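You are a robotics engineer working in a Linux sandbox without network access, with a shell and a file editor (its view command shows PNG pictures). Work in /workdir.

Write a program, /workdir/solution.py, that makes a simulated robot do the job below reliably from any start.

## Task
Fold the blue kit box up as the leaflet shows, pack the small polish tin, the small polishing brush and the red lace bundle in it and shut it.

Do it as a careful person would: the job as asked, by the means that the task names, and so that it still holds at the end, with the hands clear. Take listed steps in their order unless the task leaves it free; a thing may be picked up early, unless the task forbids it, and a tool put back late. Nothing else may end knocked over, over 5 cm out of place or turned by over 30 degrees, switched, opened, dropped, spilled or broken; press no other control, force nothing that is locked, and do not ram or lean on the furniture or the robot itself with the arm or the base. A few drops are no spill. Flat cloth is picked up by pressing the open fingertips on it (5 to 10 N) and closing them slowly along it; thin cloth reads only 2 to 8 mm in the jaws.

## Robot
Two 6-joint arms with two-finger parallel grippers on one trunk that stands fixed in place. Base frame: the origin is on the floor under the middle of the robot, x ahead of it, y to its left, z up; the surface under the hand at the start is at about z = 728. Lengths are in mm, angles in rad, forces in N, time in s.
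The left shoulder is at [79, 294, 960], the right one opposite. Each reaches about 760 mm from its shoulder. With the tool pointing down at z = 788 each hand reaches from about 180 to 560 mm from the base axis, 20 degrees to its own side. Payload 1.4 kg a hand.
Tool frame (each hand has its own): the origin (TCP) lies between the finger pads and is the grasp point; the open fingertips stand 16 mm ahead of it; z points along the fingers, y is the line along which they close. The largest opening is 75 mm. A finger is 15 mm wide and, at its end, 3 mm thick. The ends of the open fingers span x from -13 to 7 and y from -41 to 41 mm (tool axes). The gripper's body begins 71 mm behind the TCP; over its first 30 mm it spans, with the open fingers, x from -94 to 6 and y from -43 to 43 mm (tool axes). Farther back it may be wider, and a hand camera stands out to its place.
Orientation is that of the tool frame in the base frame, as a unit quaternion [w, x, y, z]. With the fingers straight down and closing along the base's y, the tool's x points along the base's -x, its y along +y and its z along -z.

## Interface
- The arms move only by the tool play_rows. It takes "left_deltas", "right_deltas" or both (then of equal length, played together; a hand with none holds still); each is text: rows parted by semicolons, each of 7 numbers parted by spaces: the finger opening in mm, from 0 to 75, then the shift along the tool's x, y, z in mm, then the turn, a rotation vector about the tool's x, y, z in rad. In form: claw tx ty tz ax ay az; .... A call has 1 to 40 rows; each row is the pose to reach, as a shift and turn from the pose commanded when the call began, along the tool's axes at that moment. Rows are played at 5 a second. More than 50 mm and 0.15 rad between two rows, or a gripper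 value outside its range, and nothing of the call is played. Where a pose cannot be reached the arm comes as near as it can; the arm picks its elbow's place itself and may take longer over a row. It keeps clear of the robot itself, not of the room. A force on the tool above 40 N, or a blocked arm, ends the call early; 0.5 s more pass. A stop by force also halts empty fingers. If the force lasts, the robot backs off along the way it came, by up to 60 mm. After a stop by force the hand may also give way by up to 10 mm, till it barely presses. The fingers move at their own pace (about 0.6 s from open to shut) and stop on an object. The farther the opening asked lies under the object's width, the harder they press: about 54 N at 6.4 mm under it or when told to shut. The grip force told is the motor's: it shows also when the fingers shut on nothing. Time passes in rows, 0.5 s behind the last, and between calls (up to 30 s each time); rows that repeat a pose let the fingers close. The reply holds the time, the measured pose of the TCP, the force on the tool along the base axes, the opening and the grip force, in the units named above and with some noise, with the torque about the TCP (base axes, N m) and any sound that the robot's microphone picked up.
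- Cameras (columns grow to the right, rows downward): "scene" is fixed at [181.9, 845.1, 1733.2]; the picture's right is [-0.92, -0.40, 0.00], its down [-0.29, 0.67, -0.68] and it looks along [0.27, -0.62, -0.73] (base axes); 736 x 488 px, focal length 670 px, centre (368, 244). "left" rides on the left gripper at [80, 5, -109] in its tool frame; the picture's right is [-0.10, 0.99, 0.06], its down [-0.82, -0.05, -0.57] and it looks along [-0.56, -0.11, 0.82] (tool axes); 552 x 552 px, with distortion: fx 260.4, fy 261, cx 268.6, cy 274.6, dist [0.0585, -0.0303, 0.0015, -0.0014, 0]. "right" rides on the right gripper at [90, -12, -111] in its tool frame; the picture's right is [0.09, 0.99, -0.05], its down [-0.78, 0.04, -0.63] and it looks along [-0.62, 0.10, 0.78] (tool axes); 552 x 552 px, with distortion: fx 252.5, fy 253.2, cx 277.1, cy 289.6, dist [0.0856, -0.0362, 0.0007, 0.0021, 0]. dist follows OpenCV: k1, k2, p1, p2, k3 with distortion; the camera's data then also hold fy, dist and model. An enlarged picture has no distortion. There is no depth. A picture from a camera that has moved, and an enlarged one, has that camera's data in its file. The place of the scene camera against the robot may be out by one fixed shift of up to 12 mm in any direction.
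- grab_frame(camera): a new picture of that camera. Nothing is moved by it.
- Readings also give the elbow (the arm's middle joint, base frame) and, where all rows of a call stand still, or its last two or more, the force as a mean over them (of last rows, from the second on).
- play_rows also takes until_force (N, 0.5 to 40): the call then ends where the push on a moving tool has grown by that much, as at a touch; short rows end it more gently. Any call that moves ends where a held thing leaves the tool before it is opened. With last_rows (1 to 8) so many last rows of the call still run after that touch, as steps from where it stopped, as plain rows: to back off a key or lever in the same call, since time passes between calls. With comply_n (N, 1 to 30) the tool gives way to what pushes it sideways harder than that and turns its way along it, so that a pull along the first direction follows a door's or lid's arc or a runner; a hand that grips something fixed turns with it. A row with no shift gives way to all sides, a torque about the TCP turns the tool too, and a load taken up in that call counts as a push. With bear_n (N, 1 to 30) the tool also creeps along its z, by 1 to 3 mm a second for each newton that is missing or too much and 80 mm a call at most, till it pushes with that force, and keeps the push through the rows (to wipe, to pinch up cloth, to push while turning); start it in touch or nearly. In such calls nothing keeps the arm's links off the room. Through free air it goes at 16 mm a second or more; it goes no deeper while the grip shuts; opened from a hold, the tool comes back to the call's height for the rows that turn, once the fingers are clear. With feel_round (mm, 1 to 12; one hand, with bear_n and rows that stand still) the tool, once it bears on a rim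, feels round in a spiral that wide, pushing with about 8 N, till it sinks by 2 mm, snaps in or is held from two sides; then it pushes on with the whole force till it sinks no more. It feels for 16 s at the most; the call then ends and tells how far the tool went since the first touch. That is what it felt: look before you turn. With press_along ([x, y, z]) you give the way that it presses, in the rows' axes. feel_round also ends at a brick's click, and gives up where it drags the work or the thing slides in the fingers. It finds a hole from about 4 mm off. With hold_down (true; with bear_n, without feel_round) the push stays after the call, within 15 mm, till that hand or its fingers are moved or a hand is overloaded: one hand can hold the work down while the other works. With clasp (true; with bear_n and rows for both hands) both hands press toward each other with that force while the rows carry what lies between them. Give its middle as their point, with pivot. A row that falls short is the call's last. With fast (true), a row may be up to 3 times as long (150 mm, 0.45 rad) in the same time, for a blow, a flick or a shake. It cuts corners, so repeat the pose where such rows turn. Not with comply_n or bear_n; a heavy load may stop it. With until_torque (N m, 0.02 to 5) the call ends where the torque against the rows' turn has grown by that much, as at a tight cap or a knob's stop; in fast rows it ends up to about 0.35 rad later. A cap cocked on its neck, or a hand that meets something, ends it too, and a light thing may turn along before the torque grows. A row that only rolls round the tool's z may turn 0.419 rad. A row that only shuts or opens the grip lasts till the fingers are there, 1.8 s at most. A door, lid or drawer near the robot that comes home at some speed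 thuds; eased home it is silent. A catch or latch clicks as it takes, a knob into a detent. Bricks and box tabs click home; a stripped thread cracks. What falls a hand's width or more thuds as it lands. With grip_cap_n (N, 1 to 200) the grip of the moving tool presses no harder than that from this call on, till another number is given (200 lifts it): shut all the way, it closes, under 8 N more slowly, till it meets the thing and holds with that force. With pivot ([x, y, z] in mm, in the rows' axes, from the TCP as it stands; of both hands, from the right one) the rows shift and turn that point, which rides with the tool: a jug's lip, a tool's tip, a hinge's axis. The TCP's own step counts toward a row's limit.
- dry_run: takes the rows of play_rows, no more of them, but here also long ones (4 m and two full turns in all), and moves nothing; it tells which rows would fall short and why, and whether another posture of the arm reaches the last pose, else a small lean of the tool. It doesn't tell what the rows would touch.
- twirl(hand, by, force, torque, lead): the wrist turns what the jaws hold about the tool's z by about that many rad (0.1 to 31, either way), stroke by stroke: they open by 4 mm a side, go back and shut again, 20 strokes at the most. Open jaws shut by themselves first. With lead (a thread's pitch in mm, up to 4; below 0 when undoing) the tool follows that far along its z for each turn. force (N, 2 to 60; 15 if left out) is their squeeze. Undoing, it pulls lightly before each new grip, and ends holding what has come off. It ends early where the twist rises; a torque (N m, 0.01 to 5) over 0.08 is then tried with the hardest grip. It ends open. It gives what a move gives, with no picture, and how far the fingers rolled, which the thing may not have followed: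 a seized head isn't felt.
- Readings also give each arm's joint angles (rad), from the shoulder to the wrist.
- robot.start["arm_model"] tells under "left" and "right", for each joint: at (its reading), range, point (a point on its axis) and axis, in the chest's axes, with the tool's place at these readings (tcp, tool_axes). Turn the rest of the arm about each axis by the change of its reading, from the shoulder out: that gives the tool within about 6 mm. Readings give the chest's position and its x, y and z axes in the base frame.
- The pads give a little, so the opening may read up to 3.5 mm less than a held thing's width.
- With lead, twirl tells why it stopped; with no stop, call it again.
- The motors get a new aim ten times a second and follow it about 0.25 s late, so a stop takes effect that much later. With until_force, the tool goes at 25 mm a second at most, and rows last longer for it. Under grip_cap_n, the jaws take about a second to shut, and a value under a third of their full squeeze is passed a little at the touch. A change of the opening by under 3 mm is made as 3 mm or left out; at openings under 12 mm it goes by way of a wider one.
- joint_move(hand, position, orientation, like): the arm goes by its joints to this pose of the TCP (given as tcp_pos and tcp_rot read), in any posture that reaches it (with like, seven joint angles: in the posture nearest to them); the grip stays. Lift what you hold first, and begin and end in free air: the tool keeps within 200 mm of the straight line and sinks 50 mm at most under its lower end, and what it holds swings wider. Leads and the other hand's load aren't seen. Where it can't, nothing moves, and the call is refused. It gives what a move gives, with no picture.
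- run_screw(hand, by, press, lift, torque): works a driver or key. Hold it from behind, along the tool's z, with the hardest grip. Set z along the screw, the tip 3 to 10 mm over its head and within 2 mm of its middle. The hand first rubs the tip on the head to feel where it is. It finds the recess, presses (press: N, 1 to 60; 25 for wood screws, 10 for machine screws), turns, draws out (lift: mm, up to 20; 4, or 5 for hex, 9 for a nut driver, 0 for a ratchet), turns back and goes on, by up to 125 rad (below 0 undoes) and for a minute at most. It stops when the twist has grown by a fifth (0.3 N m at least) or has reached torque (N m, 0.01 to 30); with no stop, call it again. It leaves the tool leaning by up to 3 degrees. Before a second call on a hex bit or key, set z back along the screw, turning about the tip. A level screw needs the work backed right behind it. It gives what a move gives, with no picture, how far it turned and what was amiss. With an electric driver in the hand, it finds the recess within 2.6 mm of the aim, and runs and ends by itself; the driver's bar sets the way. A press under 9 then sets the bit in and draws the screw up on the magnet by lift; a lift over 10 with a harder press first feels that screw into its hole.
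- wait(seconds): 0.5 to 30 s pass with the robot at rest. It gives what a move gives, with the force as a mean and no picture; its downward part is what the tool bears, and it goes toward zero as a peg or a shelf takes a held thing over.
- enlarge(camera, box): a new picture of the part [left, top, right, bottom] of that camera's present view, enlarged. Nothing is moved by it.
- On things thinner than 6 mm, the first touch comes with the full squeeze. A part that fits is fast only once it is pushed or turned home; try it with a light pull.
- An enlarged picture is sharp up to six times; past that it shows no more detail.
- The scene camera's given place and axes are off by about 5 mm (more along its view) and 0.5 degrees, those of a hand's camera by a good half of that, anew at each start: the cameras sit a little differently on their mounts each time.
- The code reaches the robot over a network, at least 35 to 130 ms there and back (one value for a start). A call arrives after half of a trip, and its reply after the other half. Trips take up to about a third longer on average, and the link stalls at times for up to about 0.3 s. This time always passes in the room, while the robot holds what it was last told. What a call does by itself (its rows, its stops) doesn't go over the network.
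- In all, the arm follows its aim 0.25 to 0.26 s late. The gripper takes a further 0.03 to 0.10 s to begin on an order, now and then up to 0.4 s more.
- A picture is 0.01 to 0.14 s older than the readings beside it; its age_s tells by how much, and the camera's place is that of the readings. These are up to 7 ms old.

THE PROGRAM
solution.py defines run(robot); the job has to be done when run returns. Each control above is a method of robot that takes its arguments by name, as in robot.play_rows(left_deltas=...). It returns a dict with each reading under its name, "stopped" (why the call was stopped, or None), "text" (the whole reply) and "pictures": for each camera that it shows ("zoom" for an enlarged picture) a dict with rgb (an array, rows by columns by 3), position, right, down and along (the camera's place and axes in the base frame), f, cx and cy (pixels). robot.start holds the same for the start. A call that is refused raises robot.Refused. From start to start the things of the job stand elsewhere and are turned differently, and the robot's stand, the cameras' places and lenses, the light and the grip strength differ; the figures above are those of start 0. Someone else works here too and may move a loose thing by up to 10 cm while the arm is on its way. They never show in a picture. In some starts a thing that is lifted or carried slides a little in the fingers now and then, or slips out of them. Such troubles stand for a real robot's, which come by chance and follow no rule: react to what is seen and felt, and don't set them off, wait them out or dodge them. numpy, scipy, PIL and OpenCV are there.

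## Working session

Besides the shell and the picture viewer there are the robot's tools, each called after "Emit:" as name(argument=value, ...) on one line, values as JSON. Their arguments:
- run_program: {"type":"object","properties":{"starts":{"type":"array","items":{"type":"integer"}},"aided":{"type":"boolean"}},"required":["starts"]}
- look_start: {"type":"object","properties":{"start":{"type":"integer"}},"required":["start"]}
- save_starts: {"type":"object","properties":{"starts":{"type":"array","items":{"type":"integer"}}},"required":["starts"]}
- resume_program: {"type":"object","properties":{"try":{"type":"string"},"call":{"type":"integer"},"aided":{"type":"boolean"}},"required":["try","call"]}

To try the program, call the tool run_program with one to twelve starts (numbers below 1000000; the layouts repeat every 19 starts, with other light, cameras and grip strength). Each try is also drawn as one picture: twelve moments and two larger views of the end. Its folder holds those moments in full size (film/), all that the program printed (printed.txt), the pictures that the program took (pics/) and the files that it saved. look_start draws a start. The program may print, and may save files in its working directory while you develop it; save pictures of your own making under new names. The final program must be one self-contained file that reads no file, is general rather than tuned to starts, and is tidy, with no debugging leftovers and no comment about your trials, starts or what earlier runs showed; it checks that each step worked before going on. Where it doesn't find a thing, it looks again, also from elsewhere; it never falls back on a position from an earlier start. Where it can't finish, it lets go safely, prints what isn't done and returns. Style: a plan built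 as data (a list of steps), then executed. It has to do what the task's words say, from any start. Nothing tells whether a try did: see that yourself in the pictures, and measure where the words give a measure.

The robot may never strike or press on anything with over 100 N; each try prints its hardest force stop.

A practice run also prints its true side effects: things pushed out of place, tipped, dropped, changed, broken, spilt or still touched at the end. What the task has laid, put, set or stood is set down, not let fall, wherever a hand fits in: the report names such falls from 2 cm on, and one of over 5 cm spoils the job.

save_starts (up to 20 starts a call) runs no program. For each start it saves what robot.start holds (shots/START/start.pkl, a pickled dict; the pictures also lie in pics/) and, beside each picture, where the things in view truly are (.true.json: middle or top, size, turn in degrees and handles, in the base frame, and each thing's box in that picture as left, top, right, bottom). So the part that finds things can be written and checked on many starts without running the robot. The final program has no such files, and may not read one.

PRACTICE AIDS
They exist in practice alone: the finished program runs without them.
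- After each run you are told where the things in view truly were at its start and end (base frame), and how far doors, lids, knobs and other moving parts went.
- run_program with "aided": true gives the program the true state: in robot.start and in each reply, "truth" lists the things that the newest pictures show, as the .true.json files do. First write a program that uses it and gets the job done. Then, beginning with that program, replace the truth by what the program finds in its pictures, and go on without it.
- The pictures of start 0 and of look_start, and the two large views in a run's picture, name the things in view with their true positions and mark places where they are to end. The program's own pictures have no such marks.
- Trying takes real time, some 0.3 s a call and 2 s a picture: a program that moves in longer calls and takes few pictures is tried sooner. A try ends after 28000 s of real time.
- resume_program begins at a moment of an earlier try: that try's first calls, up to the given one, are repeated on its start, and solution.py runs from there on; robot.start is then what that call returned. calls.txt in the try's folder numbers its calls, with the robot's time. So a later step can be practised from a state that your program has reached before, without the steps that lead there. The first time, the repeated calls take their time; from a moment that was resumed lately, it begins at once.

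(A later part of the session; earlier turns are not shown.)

```bash
cd /workdir; ls; ls src dev bak; wc -l src/*
```

```text
bak
dev
pics
runs
shots
solution.py
src
start0
bak:
a
b
c
d
e
f

dev:
close.pkl
core.py
ds.py
e1.py
e2.py
e3.py
ed.py
f.sh
fake.py
flat.py
hook.py
k.py
kin0.py
last.py
lg.sh
lib.py
lib0.py
mk.py
mk_old.py
mv1.py
old
p1.py
p2.py
p3.py
p4.py
t1.py
t10.py
t11.py
t12.py
t13.py
t14.py
t15.py
t16.py
t17.py
t18.py
t19.py
t2.py
t20.py
t21.py
t22.py
t23.py
t24.py
t25.py
t26.py
t27.py
t3.py
t30.py
t31.py
t32.out
t32.py
t33.py
t34.py
t35.py
t36.py
t37.py
t38.py
t39.py
t4.py
t40.py
t41.py
t42.py
t5.py
t6.py
t7.py
t8.py
t9.py
things.pkl
tt.py
util.py
vis0.py
x0.py
x1.py
x2.py
x3.py
xq.py
y1.py

src:
a_core.py
b_box.py
c_view.py
d_things.py
e_job.py
f_carry.py
g_prepare.py
h_fold.py
i_shut.py
z_plan.py
   332 src/a_core.py
   149 src/b_box.py
   320 src/c_view.py
   185 src/d_things.py
   211 src/e_job.py
   196 src/f_carry.py
   198 src/g_prepare.py
   275 src/h_fold.py
   101 src/i_shut.py
   100 src/z_plan.py
  2067 total
```

```bash
cd /workdir; cat src/d_things.py; cat dev/t42.py
```

```text
# ------------------------------------------------- finding the things to pack

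def ring(size, off, count):
    """Points round an upright capsule of this length and width, by so much outside its outline."""
    radius, half = size[1] / 2, (size[0] - size[1]) / 2
    along = np.arange(count // 2) / (count // 2) * (np.pi * radius + 2 * half)
    angle = np.minimum(along / radius, np.pi)
    x = half - np.maximum(along - np.pi * radius, 0) + (radius + off) * np.sin(angle)
    return np.r_[(side := np.c_[x, -(radius + off) * np.cos(angle)]), -side]


def weakest(values, share):
    """The mean of the smallest values along the first axis."""
    return np.sort(values, axis=0)[:int(share * len(values))].mean(0)


def standing_out(probe, size):
    """A patch of one hue that all round is lighter than what lies beside it, or differs from that in hue."""
    inner, outer = (np.array([probe('light', spots), 3 * probe('red', spots), 1.5 * probe('yellow', spots)])
                    for spots in (ring(size, -3, 24), ring(size, 5, 24)))
    lighter, hue_step = inner[0] - outer[0], inner[1:] - outer[1:]
    usual = hue_step.mean(1, keepdims=True)
    edge = np.clip(lighter, 0, .4) + np.minimum((hue_step * usual).sum(0) / (np.linalg.norm(usual, axis=0) + 1e-6), .4)
    return weakest(edge, .2) - .15 * inner[1:].std(1).sum(0)


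def tin_likeness(probe, size):
    """A lettered disc with a pale ring and a dark rim, on plain wood; or one that glares or lies on the card."""
    busy = weakest(probe('busy', np.r_[ring(size, -5, 12), ring(size, -17, 6)]), .5)
    rim, pale = (probe('light', ring(size, off, 16)) for off in (-.5, -4.3))
    lettered = (4 * (busy - weakest(probe('busy', ring(size, 19, 16)), .85)) + weakest(pale - rim, .8) / 2
                + np.minimum(weakest(probe('light', ring(size, 13, 16)) - rim, .6), .15))
    return np.maximum(lettered, standing_out(probe, size))


def brush_likeness(probe, size):
    """A wooden back, seen whole or, if the brush has toppled, as a strip beside the dark bristles."""
    whole, strip = (standing_out(probe, part) - np.maximum(weakest(probe('tint', ring(part, -5, 12)), .6), 0)
                    for part in (size, (size[0], 14)))
    one, middle, other = (probe('light', [(x, y) for x in range(-30, 31, 12)]) for y in (-11, 0, 11))
    return np.maximum(whole, np.minimum(strip, np.maximum(weakest(middle - one, .5), weakest(middle - other, .5)) - .3))


def laces_likeness(probe, size):
    """Two red ends with a white band between them."""
    ends = probe('red', [(x, y) for x in (-27, -20, 20, 27) for y in (-8, 8)] + [(-35, 0), (35, 0)])
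    band = probe('red', [(x, y) for x in (-8, 8) for y in (-8, 8)])
    return weakest(ends, .7) - np.maximum(probe('red', ring(size, 6, 16)).mean(0), band.mean(0) + .2)


@dataclass(frozen=True)
class Thing:
    name: str
    size: tuple
    likeness: callable
    least: float            # the likeness under which it counts as not seen
    column: float           # where along the box it is packed

    @property
    def round(self):
        return self.size[0] == self.size[1]


TIN = Thing('polish tin', (51, 51, 19), tin_likeness, .15, 0)
BRUSH = Thing('polishing brush', (86, 30, 22), brush_likeness, .12, 55)
LACES = Thing('lace bundle', (80, 27, 18), laces_likeness, .3, 55)
THINGS = LACES, BRUSH, TIN


def likeness_maps(thing, views, grid, z, headings):
    """How much each cell looks like the thing at each heading, over the views that see it from above."""
    margin = int(60 / grid.cell) + 1
    rows, columns = grid.shape
    reach = (vec(columns, rows) / 2 + margin) * grid.cell
    wide = Grid(grid.corner - margin * grid.cell + reach, reach, grid.cell)
    total, weights = np.zeros((2, len(headings), rows, columns))
    for view in views:
        pixels, eye = view.project(wide.at(z + thing.size[2] - 3)), view.camera()[0]
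        steep = np.clip((eye[2] - z) / np.linalg.norm(eye - grid.at(z), axis=-1) - .55, 0, 1) ** 2 * 5
        if not steep.any():
            continue
        red, green, blue = np.moveaxis(np.log(blur(sample(view.rgb, pixels), 1.3 / grid.cell) + 6), -1, 0)
        maps = {'light': green, 'yellow': (red + green) / 2 - blue, 'red': red - green,
                'tint': sample(view.tint, pixels), 'free': sample(view.free, pixels),
                'busy': blur(np.minimum(np.hypot(*np.gradient(green)) / grid.cell, .06), 3 / grid.cell)}
        for k, heading in enumerate(headings):
            def probe(kind, spots):
                spots = np.asarray(spots) @ rot(Z, heading)[:2, :2].T / grid.cell
                spots = spots + margin + vec(columns - 1, rows - 1) / 2
                return np.array([cv2.getRectSubPix(maps[kind], (columns, rows), tuple(spot)) for spot in spots])
            weight = steep * (probe('free', ring(thing.size, 3, 12)) > .5).all(0)
            total[k] += weight * thing.likeness(probe, thing.size)
            weights[k] += weight
    return total / (weights + .008 * len(views))


@dataclass
class Place:
    """The middle of a thing's underside, and the heading of its long side."""
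    at: np.ndarray
    heading: float
    boxed: bool = False

    def outline(self, thing, margin=0):
        return ring(thing.size, margin, 20) @ rot(Z, self.heading)[:2, :2].T + self.at[:2]


def find_thing(thing, views, grid, z, allowed=True):
    """Where on the grid the views show the thing, or None."""
    headings = np.arange(0, 180, 180 if thing.round else 10)
    for _ in range(2):
        maps = likeness_maps(thing, views, grid, z, headings) * allowed
        k, *cell = np.unravel_index(maps.argmax(), maps.shape)
        place = Place(vec(*grid.xy[tuple(cell)], z), headings[k])
        grid, headings, allowed = Grid(place.at, 6, 1), place.heading + np.arange(-8, 9, 2), True
    return place if maps.max() > thing.least else None


def find_things(views, box, known):
    """The known places, and those of the other things that the views show outside the box."""
    grid, places = Grid((490, 20), vec(310, 570), 3), dict(known)
    tray = [box.solids()[0]] if box.angles['front wall'] > 45 else []
    in_reach = np.linalg.norm(np.abs(grid.xy) - LEFT_FOOT[:2], axis=-1) < 650
    for thing in [thing for thing in THINGS if thing not in known]:
        taken = tray + [place.outline(other) for other, place in places.items()]
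        place = find_thing(thing, views, grid, box.origin[2], in_reach & (distance_to(grid.paint(taken), grid) > 10))
        if place:
            places[thing] = place
    return places


def find_in_box(thing, views, box, others):
    """Where the views show the thing on the box's floor, beside the others' outlines, or None."""
    grid = Grid(box.origin, 90, 3)
    allowed = grid.paint([box.spread(symmetric([(80, -45), (80, 50)]))]) * (distance_to(grid.paint(others), grid) > 9)
    place = find_thing(replace(thing, least=thing.least + .04), views, grid, box.origin[2] + CARD, allowed)
    return place and replace(place, boxed=True)


def distance_to(mask, grid):
    """How far each cell lies outside the mask; below 0 inside it."""
    return grid.cell * sum(sign * np.minimum(cv2.distanceTransform(np.uint8(part), cv2.DIST_L2, 5), 200)
                           for sign, part in ((1, mask == 0), (-1, mask != 0)))


class TableMap:
    """How far each spot lies inside the table's edge, from what has to stay put, and from what may be tall."""
    grid = Grid((540, 0), vec(370, 620), 2.5)

    def __init__(self, views, box, places):
        grid = self.grid
        points, weights, lines, woods = grid.at(box.origin[2] + 4), [], [], []
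        for view in views:
            pixels, eye = view.project(points), view.camera()[0]
            seen = cv2.erode(sample(view.free, pixels), np.ones((9, 9))) > .99
            steepness = (eye[2] - points[..., 2]) / np.linalg.norm(eye - points, axis=-1)
            weights.append(seen * np.clip(steepness - .4, 0, .25))
            light = np.log(blur(sample(view.rgb, pixels)[..., 0], .6) + 8)
            line = np.maximum(cv2.morphologyEx(light, cv2.MORPH_BLACKHAT, np.ones((7, 7))),
                              1.3 * np.hypot(*np.gradient(light)))
            lines.append(np.minimum(cv2.dilate(line, np.ones((3, 3))), .4))
            woods.append(sample(view.tint, pixels) < .2)
        line, wood = ((np.array(weights) * values).sum(0) / (sum(weights) + .01) for values in (lines, woods))
        loose = self.away_from(box.solids() + [place.outline(thing, 10) for thing, place in places.items()]) < 12
        _, marks, sizes, _ = cv2.connectedComponentsWithStats(np.uint8((line > .13) & ~loose))
        lengths = sizes[:, 2:4].max(1) * grid.cell
        outlined = (marks > 0) & (lengths > 32)[marks]
        outlined |= grid.paint([grid.xy[marks == k] for k in np.flatnonzero((lengths > 32) & (lengths < 230))]) > 0
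        bare = cv2.morphologyEx(np.uint8((wood > .6) & ~outlined | loose), cv2.MORPH_OPEN, np.ones((5, 5)))
        regions = cv2.connectedComponents(bare, connectivity=4)[1]
        bare = regions == regions[tuple(np.rint(grid.cells(box.middle)[::-1]).astype(int))]
        self.inland = -distance_to(grid.paint([grid.xy[bare & (wood > .6)]]), grid)
        self.room = distance_to((self.inland > 15) & (grid.xy[..., 0] > 215) & ~bare, grid)
        bulky = cv2.morphologyEx(np.uint8((wood < .6) & ~loose), cv2.MORPH_OPEN, np.ones((11, 11)))
        self.headroom = distance_to(bulky, grid)

    def away_from(self, outlines):
        return distance_to(self.grid.paint(outlines), self.grid)

    def short(self, distances, points, least):
        """By how much the worst point of each set falls short of the least distance."""
        cells = np.clip(np.rint(self.grid.cells(points)).astype(int), 0, np.subtract(self.grid.shape[::-1], 1))
        return np.maximum(least - distances[cells[..., 1], cells[..., 0]], 0).max(-1)
exec(open('/workdir/dev/ds.py').read())
S=run_shots('83'); calls=[n for n in S if 19<=n<=60]
arms,V=run_views('83',calls); xy=vec(529.8,210.3); z=V[-1].box.origin[2]
for v in V:
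    p=vec(*xy,z+20)[None]; px=v.project(p)
    if sample(v.free,px)[0]>.5: print(v.n,sample(v.rgb,px[None])[0,0],'tint %.2f'%sample(v.tint,px)[0],end=' | ')
print()
def make(i=-7,o=6,share=.25,cap=.4,hue=.4,t=.45,w=.2,sd=.5,k=1):
    def f(probe,size):
        inner,outer=(np.array([probe('light',s),3*probe('red',s),1.5*probe('yellow',s)]) for s in (ring(size,i,24),ring(size,o,24)))
        darker,hs=outer[0]-inner[0],inner[1:]-outer[1:]
        usual=hs.mean(1,keepdims=True)
        edge=np.clip(darker,0,cap)+np.minimum((hs*usual).sum(0)/(np.linalg.norm(usual,axis=0)+1e-6),hue)
        return k*(weakest(edge,share)-.15*inner[1:].std(1).sum(0)-sd*inner[0].std(0))-2*np.maximum(np.abs(probe('tint',ring(size,-8,12)).mean(0)-t)-w,0)
    return replace(BRUSH,likeness=f)
if __name__=='__main__':
  for kw in eval(sys.argv[1]):
    th=make(**kw); print(kw); H=np.arange(110,135,10)
    print('  views',' '.join('%.2f'%likeness_maps(th,[v],Grid(xy,15,3),z,H).max() for v in V if v.arm.name=='left'))
    grid=Grid((490,20),vec(310,570),3); top=likeness_maps(th,V[12:],grid,z,np.arange(0,180,10)).max(0); d=np.linalg.norm(grid.xy-xy,axis=-1)
    c=np.unravel_index((top*(d>35)).argmax(),top.shape); c0=np.unravel_index((top*(d<35)).argmax(),top.shape); print('  survey true %.2f'%top[c0],grid.xy[c0]-xy,'else %.2f'%top[c],grid.xy[c])
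    rows=evaluate(th,BRUSH,verbose=0); rows.sort(key=lambda r:-r[3])
    for r in rows[:5]: print('   %-10s near %.2f false %.2f %.2f'%r[1:5],r[6])
```

```bash
cd /workdir; cat src/h_fold.py src/i_shut.py src/z_plan.py
```

```text
# ------------------------------------------------------------------ folding

HOLDING = pose((46, 0, CARD), aim(33, 0, 90), 20, -27 * Z)


def pry_side(job, hand, rest):
    """Presses the backs of the fingers on the side's cut edge and raises it, so that it stays ajar."""
    def on_edge(angle, inward, upward, out=45):
        return pose(SIDE_HINGE.at(angle, out - .35 * inward, -1.5) - deeper, aim(-angle / 2), 0,
                    SIDE_HINGE.axes(angle) @ (-inward, upward, 0), FINGER_BACK)

    helper, deeper = OTHER[hand], 45 * np.sin(np.radians(rest)) * Z
    job.move({hand: [on_edge(rest, 0, 0, 53).shifted(12 * Z), on_edge(rest, 0, 0, 52), on_edge(rest, 0, -3, 50)]},
             step=5)
    job.move({hand: [on_edge(rest, 4, -3), on_edge(rest, 15, -4)],
              helper: [HOLDING, replace(HOLDING, force=HOLDING.force - 6 * X)]}, step=4, hold=2)
    job.move({hand: [on_edge(rest, 15, 0)]}, hold=0)
    for angle in np.arange(rest + 7, 56, 7):
        job.move({hand: [on_edge(angle, np.interp(angle, (28, 42), (15, 13.5)), min(.26 * (angle - rest), 5))]},
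                 step=30, turn=.14, hold=0)
        x, _, z = job.where(hand) + deeper - SIDE_HINGE.point
        if np.hypot(x, z) < 30:
            job.move({hand: [on_edge(42, 0, 0), on_edge(42, 0, 0, 75)], helper: [HOLDING]})
            job.ease_off(helper)
            raise Failed('the fingers slipped off the edge')
        if np.degrees(np.arctan2(z, x)) > 36:
            break
    job.rig.wait(1.5)
    job.move({hand: [on_edge(30, 7, 2.5), on_edge(18, 2, 0), on_edge(18, 0, 0, 55)], helper: [HOLDING]}, step=5)


def fold_side(job, hand):
    """Pries the side ajar, wedges a finger under it and folds it well past upright, since it springs back."""
    def wedge(point, force=(0, 0, 0), lean=45):
        return pose(point, aim(lean), 30, force, (0, -15, 0))

    def folding(angle, out, ahead=0, force=0):
        return pose(SIDE_HINGE.at(angle, out, ahead), aim(np.clip(170 - angle, 15, 45)), 0,
                    SIDE_HINGE.axes(angle)[:, 1] * force, FINGER_BACK)

    helper, rest = OTHER[hand], max(job.box.angles[hand + ' side'], 0)
    job.travel({helper: HOLDING.shifted(17 * Z), hand: pose((150, 0, 25), aim())})
    job.move({helper: [HOLDING.shifted(), HOLDING]}, step=6)
    if rest < 10:
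        pry_side(job, hand, rest)
    job.move({hand: [wedge((150, 0, 40), lean=20), wedge((150, 0, 8))]}, turn=.12)
    job.move({hand: [wedge((148, 0, 2), (0, 0, -.5)), wedge((130, 0, 2), (-1, 0, -.5))]}, step=5)
    push = Push(job, hand)
    for angle in 12, 30, 50, 70, 90:
        axes = SIDE_HINGE.axes(angle)
        push.to(wedge(SIDE_HINGE.at(angle, 33, -1.5), 5 * axes[:, 1]), (-2, -1, -1), (2, 14, 1), axes)
    job.move({hand: [wedge((112, 0, 32), (-1, 0, 0)), wedge((128, 0, 22)), wedge((150, 0, 25)),
                     pose((145, 0, 18), aim(45)), pose((130, 0, 18), aim(45))]}, step=8)
    push = Push(job, hand)
    for angle in 45, 70, 90, 110, 128, 138, 149, 149, 149, 149, 149:
        push.to(folding(angle, 36, -1.5, angle / 35 if angle < 130 else 9),
                (-2, -1, -1), (2, 12, 1), SIDE_HINGE.axes(angle))
    job.rig.wait(5)
    job.move({hand: [folding(angle, 38) for angle in range(136, 60, -12)]}, step=5)
    job.ease_off(helper)


def fold_ear(job, hand, end):
    """Sweeps an ear in over the floor, pushing low down so that the side stays upright."""
    way = 1 if end == 'back' else -1
    hinge, helper = Hinge((96.5, 63.2 * way, 0), Z * way, Y * way), OTHER[hand]

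    def on_ear(angle, out, height, force=1, facing=None):
        facing = angle if facing is None else facing
        spin = np.clip(90 + way * (facing - 90), 10, 100 if way > 0 else 130)
        axes = aim(np.interp(facing, (50, 110), (30, 15)), 0, spin)
        return pose(hinge.at(angle, out) + height * Z, axes, 0, force * hinge.axes(angle)[:, 1])

    job.travel({helper: pose((45, 0, 20), aim(26)), hand: pose((125, 106 * way, 12), on_ear(0, 0, 0).axes)}, 70)
    job.hold_down(helper, 20)
    for part in ([(-15, 45, 12), (10, 45, 12), (35, 45, 12)], [(55, 43, 14)], [(75, 40, 18)], [(95, 37, 22)],
                 [(115, 37, 22), (136, 38, 20)]):
        job.move({hand: [on_ear(*spot) for spot in part]}, step=6)
    job.rig.wait(3)
    job.move({hand: [on_ear(angle, 42, 20, 0, 136) for angle in (115, 90, 70, 50)]}, step=8)
    job.ease_off(helper)


def grip_sides(job, grip):
    """Takes a side wall in each hand."""
    job.travel(both(replace(grip.shifted(42 * Z), gap=36)))
    job.move(both([replace(grip, gap=36)]), step=10)
    job.move(both([grip]), hold=4)
    job.expect_card(HANDS)


def release_sides(job, grip):
    job.move(both([replace(grip, gap=30)]), hold=3)
    job.move(both([replace(grip.shifted(42 * Z), gap=30)]))


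def carry_tray(job, name):
    """Lifts the tray a little by its sides and sets it on a station."""
    job.station, station, grip = name, job.stations[name], pose((98, 0, 22), aim(12, -90))
    if job.box.is_near(station, 10, 4):
        return
    grip_sides(job, grip)
    job.move(both([grip.shifted(3 * Z)]))
    job.box = Box((*station.origin[:2], job.box.origin[2]), station.yaw, job.box.angles)
    job.move(both([grip.shifted(3 * Z), grip]), step=8, turn=.04, hold=3)
    release_sides(job, grip)
    job.look({})


def rock(job, hinge, grips):
    """Rocks the tray over a crease, so that the table bends the panel beyond it; takes the first grip that is easy."""
    def strain(grip):
        return sum(arm.strain(placed(job.box, hand, goal)) for hand, arm in job.arms.items()
                   for goal in (grip, grip.shifted(42 * Z), hinge.swing(grip, -46)))

    grip = min(grips, key=strain)
    grip_sides(job, grip)
    job.move(both([replace(hinge.swing(grip, -angle), force=-min(angle / 8, 3) * Z)
                   for angle in np.linspace(0, 46, 6)]))
    job.rig.wait(3)
    job.move(both([hinge.swing(grip, -angle) for angle in np.linspace(46, 0, 7)]))
    release_sides(job, grip)


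def start_front_wall(job):
    rock(job, FRONT_HINGE, [pose((98, -20, 20), aim(lean, 90)) for lean in (15, 18, 12, 21, 9)])


def start_back_wall(job):
    rock(job, BACK_HINGE, [pose((98, -12, 20), aim(lean, -90)) for lean in range(37, 18, -3)])


ROLLING = aim(20, 0, 90)
ROLL_AT = 28.0                              # where along the front wall it is rolled
ASTRIDE = pose((ROLL_AT, -63, 12), ROLLING, 2)


def roll_front_wall(job, hand, curled):
    """Raises the front wall and rolls its inner wall over the ears, down to the floor."""
    def on_inner_wall(wall, curl, out):
        top = FRONT_HINGE.at(wall, 45, 0, -ROLL_AT) + 7 * FRONT_HINGE.axes(wall + min(90, .6 * curl))[:, 0]
        return top + FRONT_HINGE.axes(wall + curl) @ (out, -2.5, 0)

    def raising(wall):
        way, gap = FRONT_HINGE.axes(wall)[:, 1], 30 * (wall > 60)
        if curled > 55:
            return pose(FRONT_HINGE.at(wall, 34, -1.5, -ROLL_AT), rot(X, 22) @ ROLLING, 60, 4 * way, (0, 30, 0))
        return pose(on_inner_wall(wall, curled, 41) - (0, 2, 13), ROLLING, gap, 3 * way, (0, -gap / 2, 0))

    helper, holding, rest = OTHER[hand], pose((43, 5, CARD), aim(27, 0, 15), 0, -30 * Z), job.box.angles['front wall']
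    job.travel({helper: holding.shifted(17 * Z), hand: raising(rest).shifted(vec(0, -10, -2))}, 70)
    job.hold_down(helper, 30)
    for angles in (22, 35, 50), (65, 80), (95,):
        push = Push(job, hand)
        for angle in np.maximum(angles, rest):
            push.to(raising(angle), (-2, -1, -1), (2, 7, 1), FRONT_HINGE.axes(angle))
    for curl in range(30, 166, 15):
        if curl > curled:
            point, way = on_inner_wall(90, curl, 31), FRONT_HINGE.axes(90 + curl)[:, 1]
            gap = min(56, point[1] + 84)
            job.move({hand: [pose(point, ROLLING, gap, 7 * way, (0, -gap / 2, 0))],
                      helper: [replace(holding, force=holding.force - 4 * max(way[1], 0) * Y)]}, step=6)
            if np.linalg.norm(job.arms[hand].lag()) > 22:
                raise Failed('the inner wall does not roll over')
    job.move({hand: [ASTRIDE]}, hold=5)
    job.ease_off(helper)


def lock_front_wall(job, hand):
    """Squeezes the rolled wall with one hand and presses on it with the other, till both tabs have clicked."""
    helper, on_top, arm = OTHER[hand], pose((60, -60, 48), aim(32)), job.arms[hand]
    curled = job.box.angles['wall top'] + job.box.angles['inner wall']
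    if curled < 150 or job.box.angles['front wall'] < 75:
        job.rig.clicks = 0
        roll_front_wall(job, hand, min(curled, 115))
    else:
        job.travel({hand: replace(ASTRIDE, gap=56), helper: on_top.shifted(17 * Z)}, 70)
    for press in 30, 32, 34:
        job.move({hand: [ASTRIDE]}, hold=5)
        for _ in range(3):
            if arm.gap > 9.3:
                job.move({hand: [ASTRIDE.shifted(4 * Z), replace(ASTRIDE, force=-1.5 * Z), ASTRIDE]}, hold=5)
        if arm.gap < 7:
            raise Failed('the rolled wall is not between the fingers')
        job.follow(hand, ASTRIDE)
        job.travel({helper: on_top}, 65)
        job.move({helper: [replace(on_top, force=-press * Z)]}, hold=5)
        job.rig.move({hand: [replace(arm.goal, gap=44)]}, hold=4)
        job.ease_off(helper)
        if job.rig.clicks >= 2:
            break
    job.rig.move({hand: [arm.goal.shifted(58 * Z)]})
    if job.rig.clicks < 2:
        raise Failed('the tabs have not clicked home')


def start_wings(job):
    """Takes a lid wing in each hand and turns them up, one after the other."""
    def on_wing(angle, gap=0, off=(0, 0, 0)):
        return BACK_HINGE.swing(pose(WING_HINGE.at(angle, 20) + off - 2 * Y, aim(90 - angle) @ rot(Y, -12), gap), slope)

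    slope = job.box.angles['back wall']
    job.travel(both(on_wing(35, 50, (25, 0, -8))))
    job.move(both([on_wing(35, 50, (-8, 0, -12))]), step=10)
    job.move(both([on_wing(35, 30, (-3, 0, -9)), on_wing(35, 15, (0, 0, -4)), on_wing(35)]), hold=4)
    job.expect_card(HANDS)
    for right, left in ((60, 80, 105), (35, 35, 35)), ((85, 65, 55, 55), (55, 75, 90, 105)):
        job.move({RIGHT: [*map(on_wing, right)], LEFT: [*map(on_wing, left)]}, hold=6)
    job.move({RIGHT: [on_wing(57)], LEFT: [on_wing(80), on_wing(57)]})
    job.move(both([on_wing(57, 14)]), hold=3)
    job.move(both([on_wing(57, 14, (22, 0, 34))]))


def fold_wing(job, hand):
    """Presses the lid on the table and folds a wing almost flat on it; it springs back to upright."""
    def facing(angle):
        return rot(X, 22) @ aim(np.clip(170 - angle, 20, 52))

    helper, holding, slope = OTHER[hand], aim(42, -30, 90), job.box.angles['back wall']
    way_down = [pose(BACK_HINGE.at(angle, 70, off, 25), holding)
                for angle, off in ((slope, 15), (slope / 2, 1.5), (0, 1.5))]
    job.travel({helper: way_down[0], hand: pose((144, 180, 50), facing(0))})
    job.move({helper: way_down[1:]}, step=6)
    job.hold_down(helper, 16)
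    job.move({hand: [pose((135, 180, 15), facing(0)), pose((118, 180, 15), facing(0))]}, step=8, hold=2)
    push, reached = Push(job, hand), 50
    for _ in range(16):
        angle = min(reached + 20, 153)
        axes, force = WING_HINGE.axes(angle), (angle - 45) / 16
        push.to(pose(WING_HINGE.at(angle, 27.5, .37 * force - 1.5), facing(angle), 0, force * axes[:, 1], FINGER_BACK),
                (-1, 0, 0), (1, force + 8, 0), axes, hold=2)
        x, _, z = job.where(hand, FINGER_BACK) - WING_HINGE.at(angle, 0, .37 * force - 1.5)
        reached = np.degrees(np.arctan2(z, x)) % 360
        if reached > 148:
            break
    job.rig.wait(3)
    job.move({hand: [pose(WING_HINGE.at(angle, 30), facing(angle)) for angle in range(150, 50, -15)]}, step=5)
    job.move({hand: [pose((144, 180, 40), facing(0))]})
    job.move({helper: way_down[::-1]}, step=6)


def on_lid(back, lid, goal):
    """A goal told from the lid's crease as if the lid stood upright, at these angles of back wall and lid."""
    turn = rot(X, back + lid - 90)
    return Goal(BACK_HINGE.at(back, 45) + turn @ goal.tip, turn @ goal.axes, goal.gap, turn @ goal.force)


def raise_back_and_fold_flap(job, hand):
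    """Forks the flap, swings back wall and lid upright, then grips the flap and turns it in."""
    def forking(angle):
        return rot(Z, np.interp(angle, (20, 80), (-25, 0))) @ aim(55, 0, np.interp(angle, (20, 90), (10, 90)))

    def under_flap(angle, along, force=0):
        return pose(BACK_HINGE.at(angle, 186, -1.5, along), forking(angle), 50,
                    force * BACK_HINGE.axes(angle)[:, 1], (0, -25, 0))

    def on_flap(back, lid, flap, gap=0):
        return on_lid(back, lid, pose((30, 0, 123) + 14 * rot(X, flap) @ Z, rot(X, flap) @ forking(90), gap))

    helper, low = OTHER[hand], job.box.angles['back wall'] - 6.5
    job.travel({helper: pose((45, -22, 20), aim(28, -40, 70)), hand: under_flap(low, 140)}, 100)
    job.hold_down(helper, 24)
    job.move({hand: [under_flap(low, 64)]}, step=10)
    job.move({hand: [under_flap(angle, np.interp(angle, (35, 80), (60, 30)), 1.5)
                     for angle in np.linspace(low + 11, 96, 6)]})
    job.move({hand: [on_lid(90, 8, pose((30, -12, 137), forking(90), 26)), on_flap(90, 8, 0)]}, hold=6)
    job.expect_card([hand])
    job.move({hand: [on_flap(75, 0, 40), on_flap(60, 0, 80), on_flap(42, 0, 116)]}, hold=2)
    job.rig.wait(2.5)
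    job.move({hand: [on_flap(47, 0, 66)]})
    job.move({hand: [on_flap(47, 0, 66, 16)]}, hold=3)
    job.move({hand: [on_flap(47, 0, 66, 16).drawn_back(100)]})
    job.ease_off(helper)


# ----------------------------------------------------------------- shutting

FAR_TIP, NEAR_TIP = (4, -20, 0), (4, 20, 0)
WALL_GRIP = pose((79, -63.2, 41.5), aim(57, 0, 90), 2)
LID_HINGE = Hinge((0, 72, 48), -X, -Y)


def lower_lid(job, hand):
    """One hand holds the front wall while the other swings the lid over, till the wings are in."""
    def behind_lid(back, lid, off=0, force=(0, 0, 0), aside=0):
        back, lid = np.maximum((back, lid), np.minimum(rest, (88, 68)))
        total = back + lid
        toward = np.interp(total, (50, 90), (-20, 0))
        spot = on_lid(back, lid, pose((np.interp(total, (50, 85), (55, 0)) + aside, 2 + off, 98), UPRIGHT)).tip
        return pose(spot, aim(55, toward, toward + np.interp(total, (90, 136, 158), (0, 40, 64))), 40, force, FAR_TIP)

    helper, rest = OTHER[hand], (job.box.angles['back wall'], job.box.angles['lid'])
    job.travel({helper: replace(WALL_GRIP.shifted(22 * Z), gap=28), hand: behind_lid(*rest, 28, aside=75)}, 100)
    job.move({helper: [replace(WALL_GRIP, gap=28)]}, step=10, hold=3)
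    job.move({helper: [WALL_GRIP]}, hold=4)
    job.expect_card([helper], 3 * CARD)
    job.move({hand: [behind_lid(*rest, 28)], helper: [replace(WALL_GRIP, force=-8 * Z)]}, step=10)
    push = BracedPush(job, hand)
    job.move({hand: [behind_lid(55, 8, 14, (0, -.7, .3)), behind_lid(70, 10, 5, (0, -1.2, 0))]}, step=10, hold=2)
    job.move({hand: [behind_lid(85, 13, 0, (0, -1.7, 0))]}, step=10, hold=2)
    for lid, y, z in (26, -1.7, -.7), (39, -1.4, -1.5), (50, -1, -2), (60, -.7, -2.2), (68, -.5, -2.2):
        for _ in range(2):
            push.to(behind_lid(88, lid, 0, (0, y, z)), (-1, -3, -4), (1, 0, 1))


def rolled(by):
    """The hand lies along the lid; rolling it takes the near finger down in front of the flap."""
    return rot(X, np.interp(by, (0, 30), (0, 18))) @ aim(55, 0, np.interp(by, (-22, 0, 30), (64, 90, 105)))


def backing(point, force=(0, 0, 0)):
    return pose(point, aim(20), 70, force, (4, -35, 0))


def hold_lid_ajar(job, hand, out):
    """The far finger keeps the lid where the wings are in and the flap still clears the wall."""
    push = BracedPush(job, hand)
    for by in -8, 4, 4:
        push.to(pose(LID_HINGE.at(21.5, out), rolled(by), 40, -1.8 * Z, FAR_TIP), (-.5, -1, -5), (.5, .5, 1))


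def tuck_flap(job, hand):
    """The near finger pushes the flap over the wall, then takes it down; tells whether it got behind the wall."""
    def push_to(y, z, inward, downward):
        by = np.interp(z, (55, 66, 73, 82), (28, 25, 21, 10))
        push.to(pose((0, y, z), rolled(by), 40, (0, inward, -downward), NEAR_TIP), (-1.5, 0, -7), (.5, 12, 0))
        return job.where(hand, NEAR_TIP)[1:]

    push = BracedPush(job, hand)
    for stage in (-56, 82, 1, 1), (-53, 81, 2, .8), (-47, 78, 4, .6), (-47, 77, 4, .6):
        y, z = push_to(*stage)
    for _ in range(5):
        if y < -48:
            y, z = push_to(-44, 75, 5.2, .6)
    for _ in range(14):
        if y > -53 and z > 53:
            y, z = push_to(-45, max(z - 6, 48), 5, 1.6)
    return y > -53 and z < 56


def press_lid(job, hand):
    """Tells whether the lid went all the way down."""
    spot, push = job.where(hand, FAR_TIP), BracedPush(job, hand)
    for by in 20, 0, -15:
        push.go(pose(spot, rolled(by), 44, -2 * Z, FAR_TIP))
    for z in 60, 54, 54, 50, 50, 50:
        push.to(pose((0, spot[1] - 3, z), rolled(-15), 44, -2 * Z, FAR_TIP), (-.5, -.3, -6), (.5, .5, 0))
    job.rig.wait(4)
    return job.where(hand, FAR_TIP)[2] < 54


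def shut_lid(job, hand):
    """One hand works the lid and its flap; once the wings are in, the other one backs the box up."""
    helper, opened = OTHER[hand], replace(WALL_GRIP, gap=20)
    lower_lid(job, hand)
    out = np.linalg.norm((job.where(hand, FAR_TIP) - LID_HINGE.point)[1:])
    hold_lid_ajar(job, hand, out)
    job.move({helper: [WALL_GRIP, opened]}, hold=2)
    job.move({helper: [opened.shifted(vec(25, 0, 20)), pose((140, -50, 75), opened.axes, 20),
                       pose((135, 85, 70), aim(30, 0, 30), 50), backing((35, 84, 50)), backing((35, 80, 8))]}, turn=.12)
    job.move({helper: [backing((35, 75, 2)), backing((35, 75, 0), -8 * Z)]}, step=5)
    for _ in range(3):
        with suppress(Slipped):
            hold_lid_ajar(job, hand, out)
            if tuck_flap(job, hand) and press_lid(job, hand):
                break
    else:
        raise Failed('the flap does not go in')
    job.ease_off(hand)
    job.move({helper: [backing((35, 75, 0)), backing((35, 88, 10)), backing((60, 90, 90))]})


def withdraw(job):
    job.rig.travel({hand: placed(TABLE_FRAME, hand, ASIDE) for hand in HANDS}, job.box.origin[2] + 120)


# ----------------------------------------------------------------- the plan

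@dataclass
class Step:
    name: str
    action: callable
    arguments: tuple = ()
    creases: dict = field(default_factory=dict)     # the least, the likely and the greatest angle after the step
    tries: int = 3
    locks: tuple = ()                               # the creases that it locks square, which no angle tells


FOLDING_ORDER = RIGHT, LEFT
PACKING_ORDER = TIN, BRUSH, LACES
PLAN = [
    Step('look over the table', survey),
    *[Step(f'set the {thing.name} out of the way', make_room, (thing,), tries=5) for thing in THINGS],
    Step('bring the flat box in front of the robot', bring_blank, ('sides',), tries=5),
    Step('gauge the hands against the box', gauge),
    *[Step(f'fold the {hand} side up', fold_side, (hand,),
           {hand + ' side': (76, 84, 105), hand + ' front ear': (-60, -13, 60), hand + ' back ear': (-60, -13, 60)},
           tries=8) for hand in FOLDING_ORDER],
    *[Step(f'fold the {hand} back ear in', fold_ear, (hand, 'back'),
           {hand + ' back ear': (72, 87, 115), hand + ' side': (50, 77, 110)}) for hand in FOLDING_ORDER],
    Step('loosen the back wall', start_back_wall, (), {'back wall': (12, 18, 50)}),
    Step('move the tray to where the front wall can be worked', carry_tray, ('front',)),
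    *[Step(f'fold the {hand} front ear in', fold_ear, (hand, 'front'),
           {hand + ' front ear': (72, 87, 115), hand + ' side': (50, 81, 110)}) for hand in FOLDING_ORDER],
    Step('loosen the front wall', start_front_wall, (), {'front wall': (13, 21, 60)}),
    Step('roll the front wall over and lock it', lock_front_wall, (RIGHT,),
         {'front wall': (82, 89.5, 98), 'wall top': (60, 84, 110), 'inner wall': (75, 95, 120)},
         locks=('front wall', 'wall top', 'inner wall', 'left side', 'right side',
                'left front ear', 'right front ear')),
    Step('move the tray to where the lid can be worked', carry_tray, ('lid',)),
    Step('loosen the lid wings', start_wings, (), {hand + ' wing': (35, 54, 125) for hand in HANDS}),
    *[Step(f'fold the {hand} lid wing in', fold_wing, (hand,), {hand + ' wing': (87, 96, 135)})
      for hand in FOLDING_ORDER],
    Step('raise the back wall and fold the flap in', raise_back_and_fold_flap, (RIGHT,),
         {'back wall': (25, 41, 70), 'lid': (-15, 2, 30), 'flap': (48, 63, 100)}),
    *[Step(f'pack the {thing.name}', pack, PACKING_ORDER[:count], tries=6)
      for count, thing in enumerate(PACKING_ORDER, 1)],
    Step('shut the lid', shut_lid, (RIGHT,), {'back wall': (78, 87, 98), 'lid': (85, 94, 130), 'flap': (45, 86, 130)}),
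    Step('take the hands clear', withdraw),
]


def perform(job, step):
    """Does the step, after putting the box back on its station if it has strayed."""
    if job.station and step.action is not carry_tray and not job.box.is_near(job.stations[job.station], 25, 8):
        upright = all(job.box.angles[hand + ' side'] > 65 for hand in HANDS)
        (carry_tray if upright else bring_blank)(job, job.station)
    step.action(job, *step.arguments)


def measure(job, step):
    job.look({crease: likely for crease, (_, likely, _) in step.creases.items()})


def check_creases(job, step):
    for crease, (least, _, greatest) in step.creases.items():
        if not least <= job.box.angles[crease] <= greatest:
            raise Failed(f'the {crease} stands at {job.box.angles[crease]:.0f} degrees')


def succeeds(job, step, action):
    try:
        action(job, step)
        return True
    except (Failed, job.rig.robot.Refused) as trouble:
        print(f'{step.name}: {trouble}')
        job.let_go()
        return False


def attempt(job, step):
    """Folding steps are judged by the angles that they leave; the other steps check themselves."""
    for _ in range(step.tries):
        done = succeeds(job, step, perform)
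        if step.creases or job.station and not done:
            if not any(succeeds(job, step, measure) for _ in range(2)):
                return False
        if (done or step.creases and not step.locks) and succeeds(job, step, check_creases):
            job.locked.update(step.locks)
            job.box.angles.update(dict.fromkeys(step.locks, 89.5))
            return True
    return False


def execute(job, steps):
    for index, step in enumerate(steps):
        if not attempt(job, step):
            print('Not done:', '; '.join(left.name for left in steps[index:]))
            return
    print('The box is folded, packed and shut.')


def run(robot):
    execute(Job(robot), PLAN)
```

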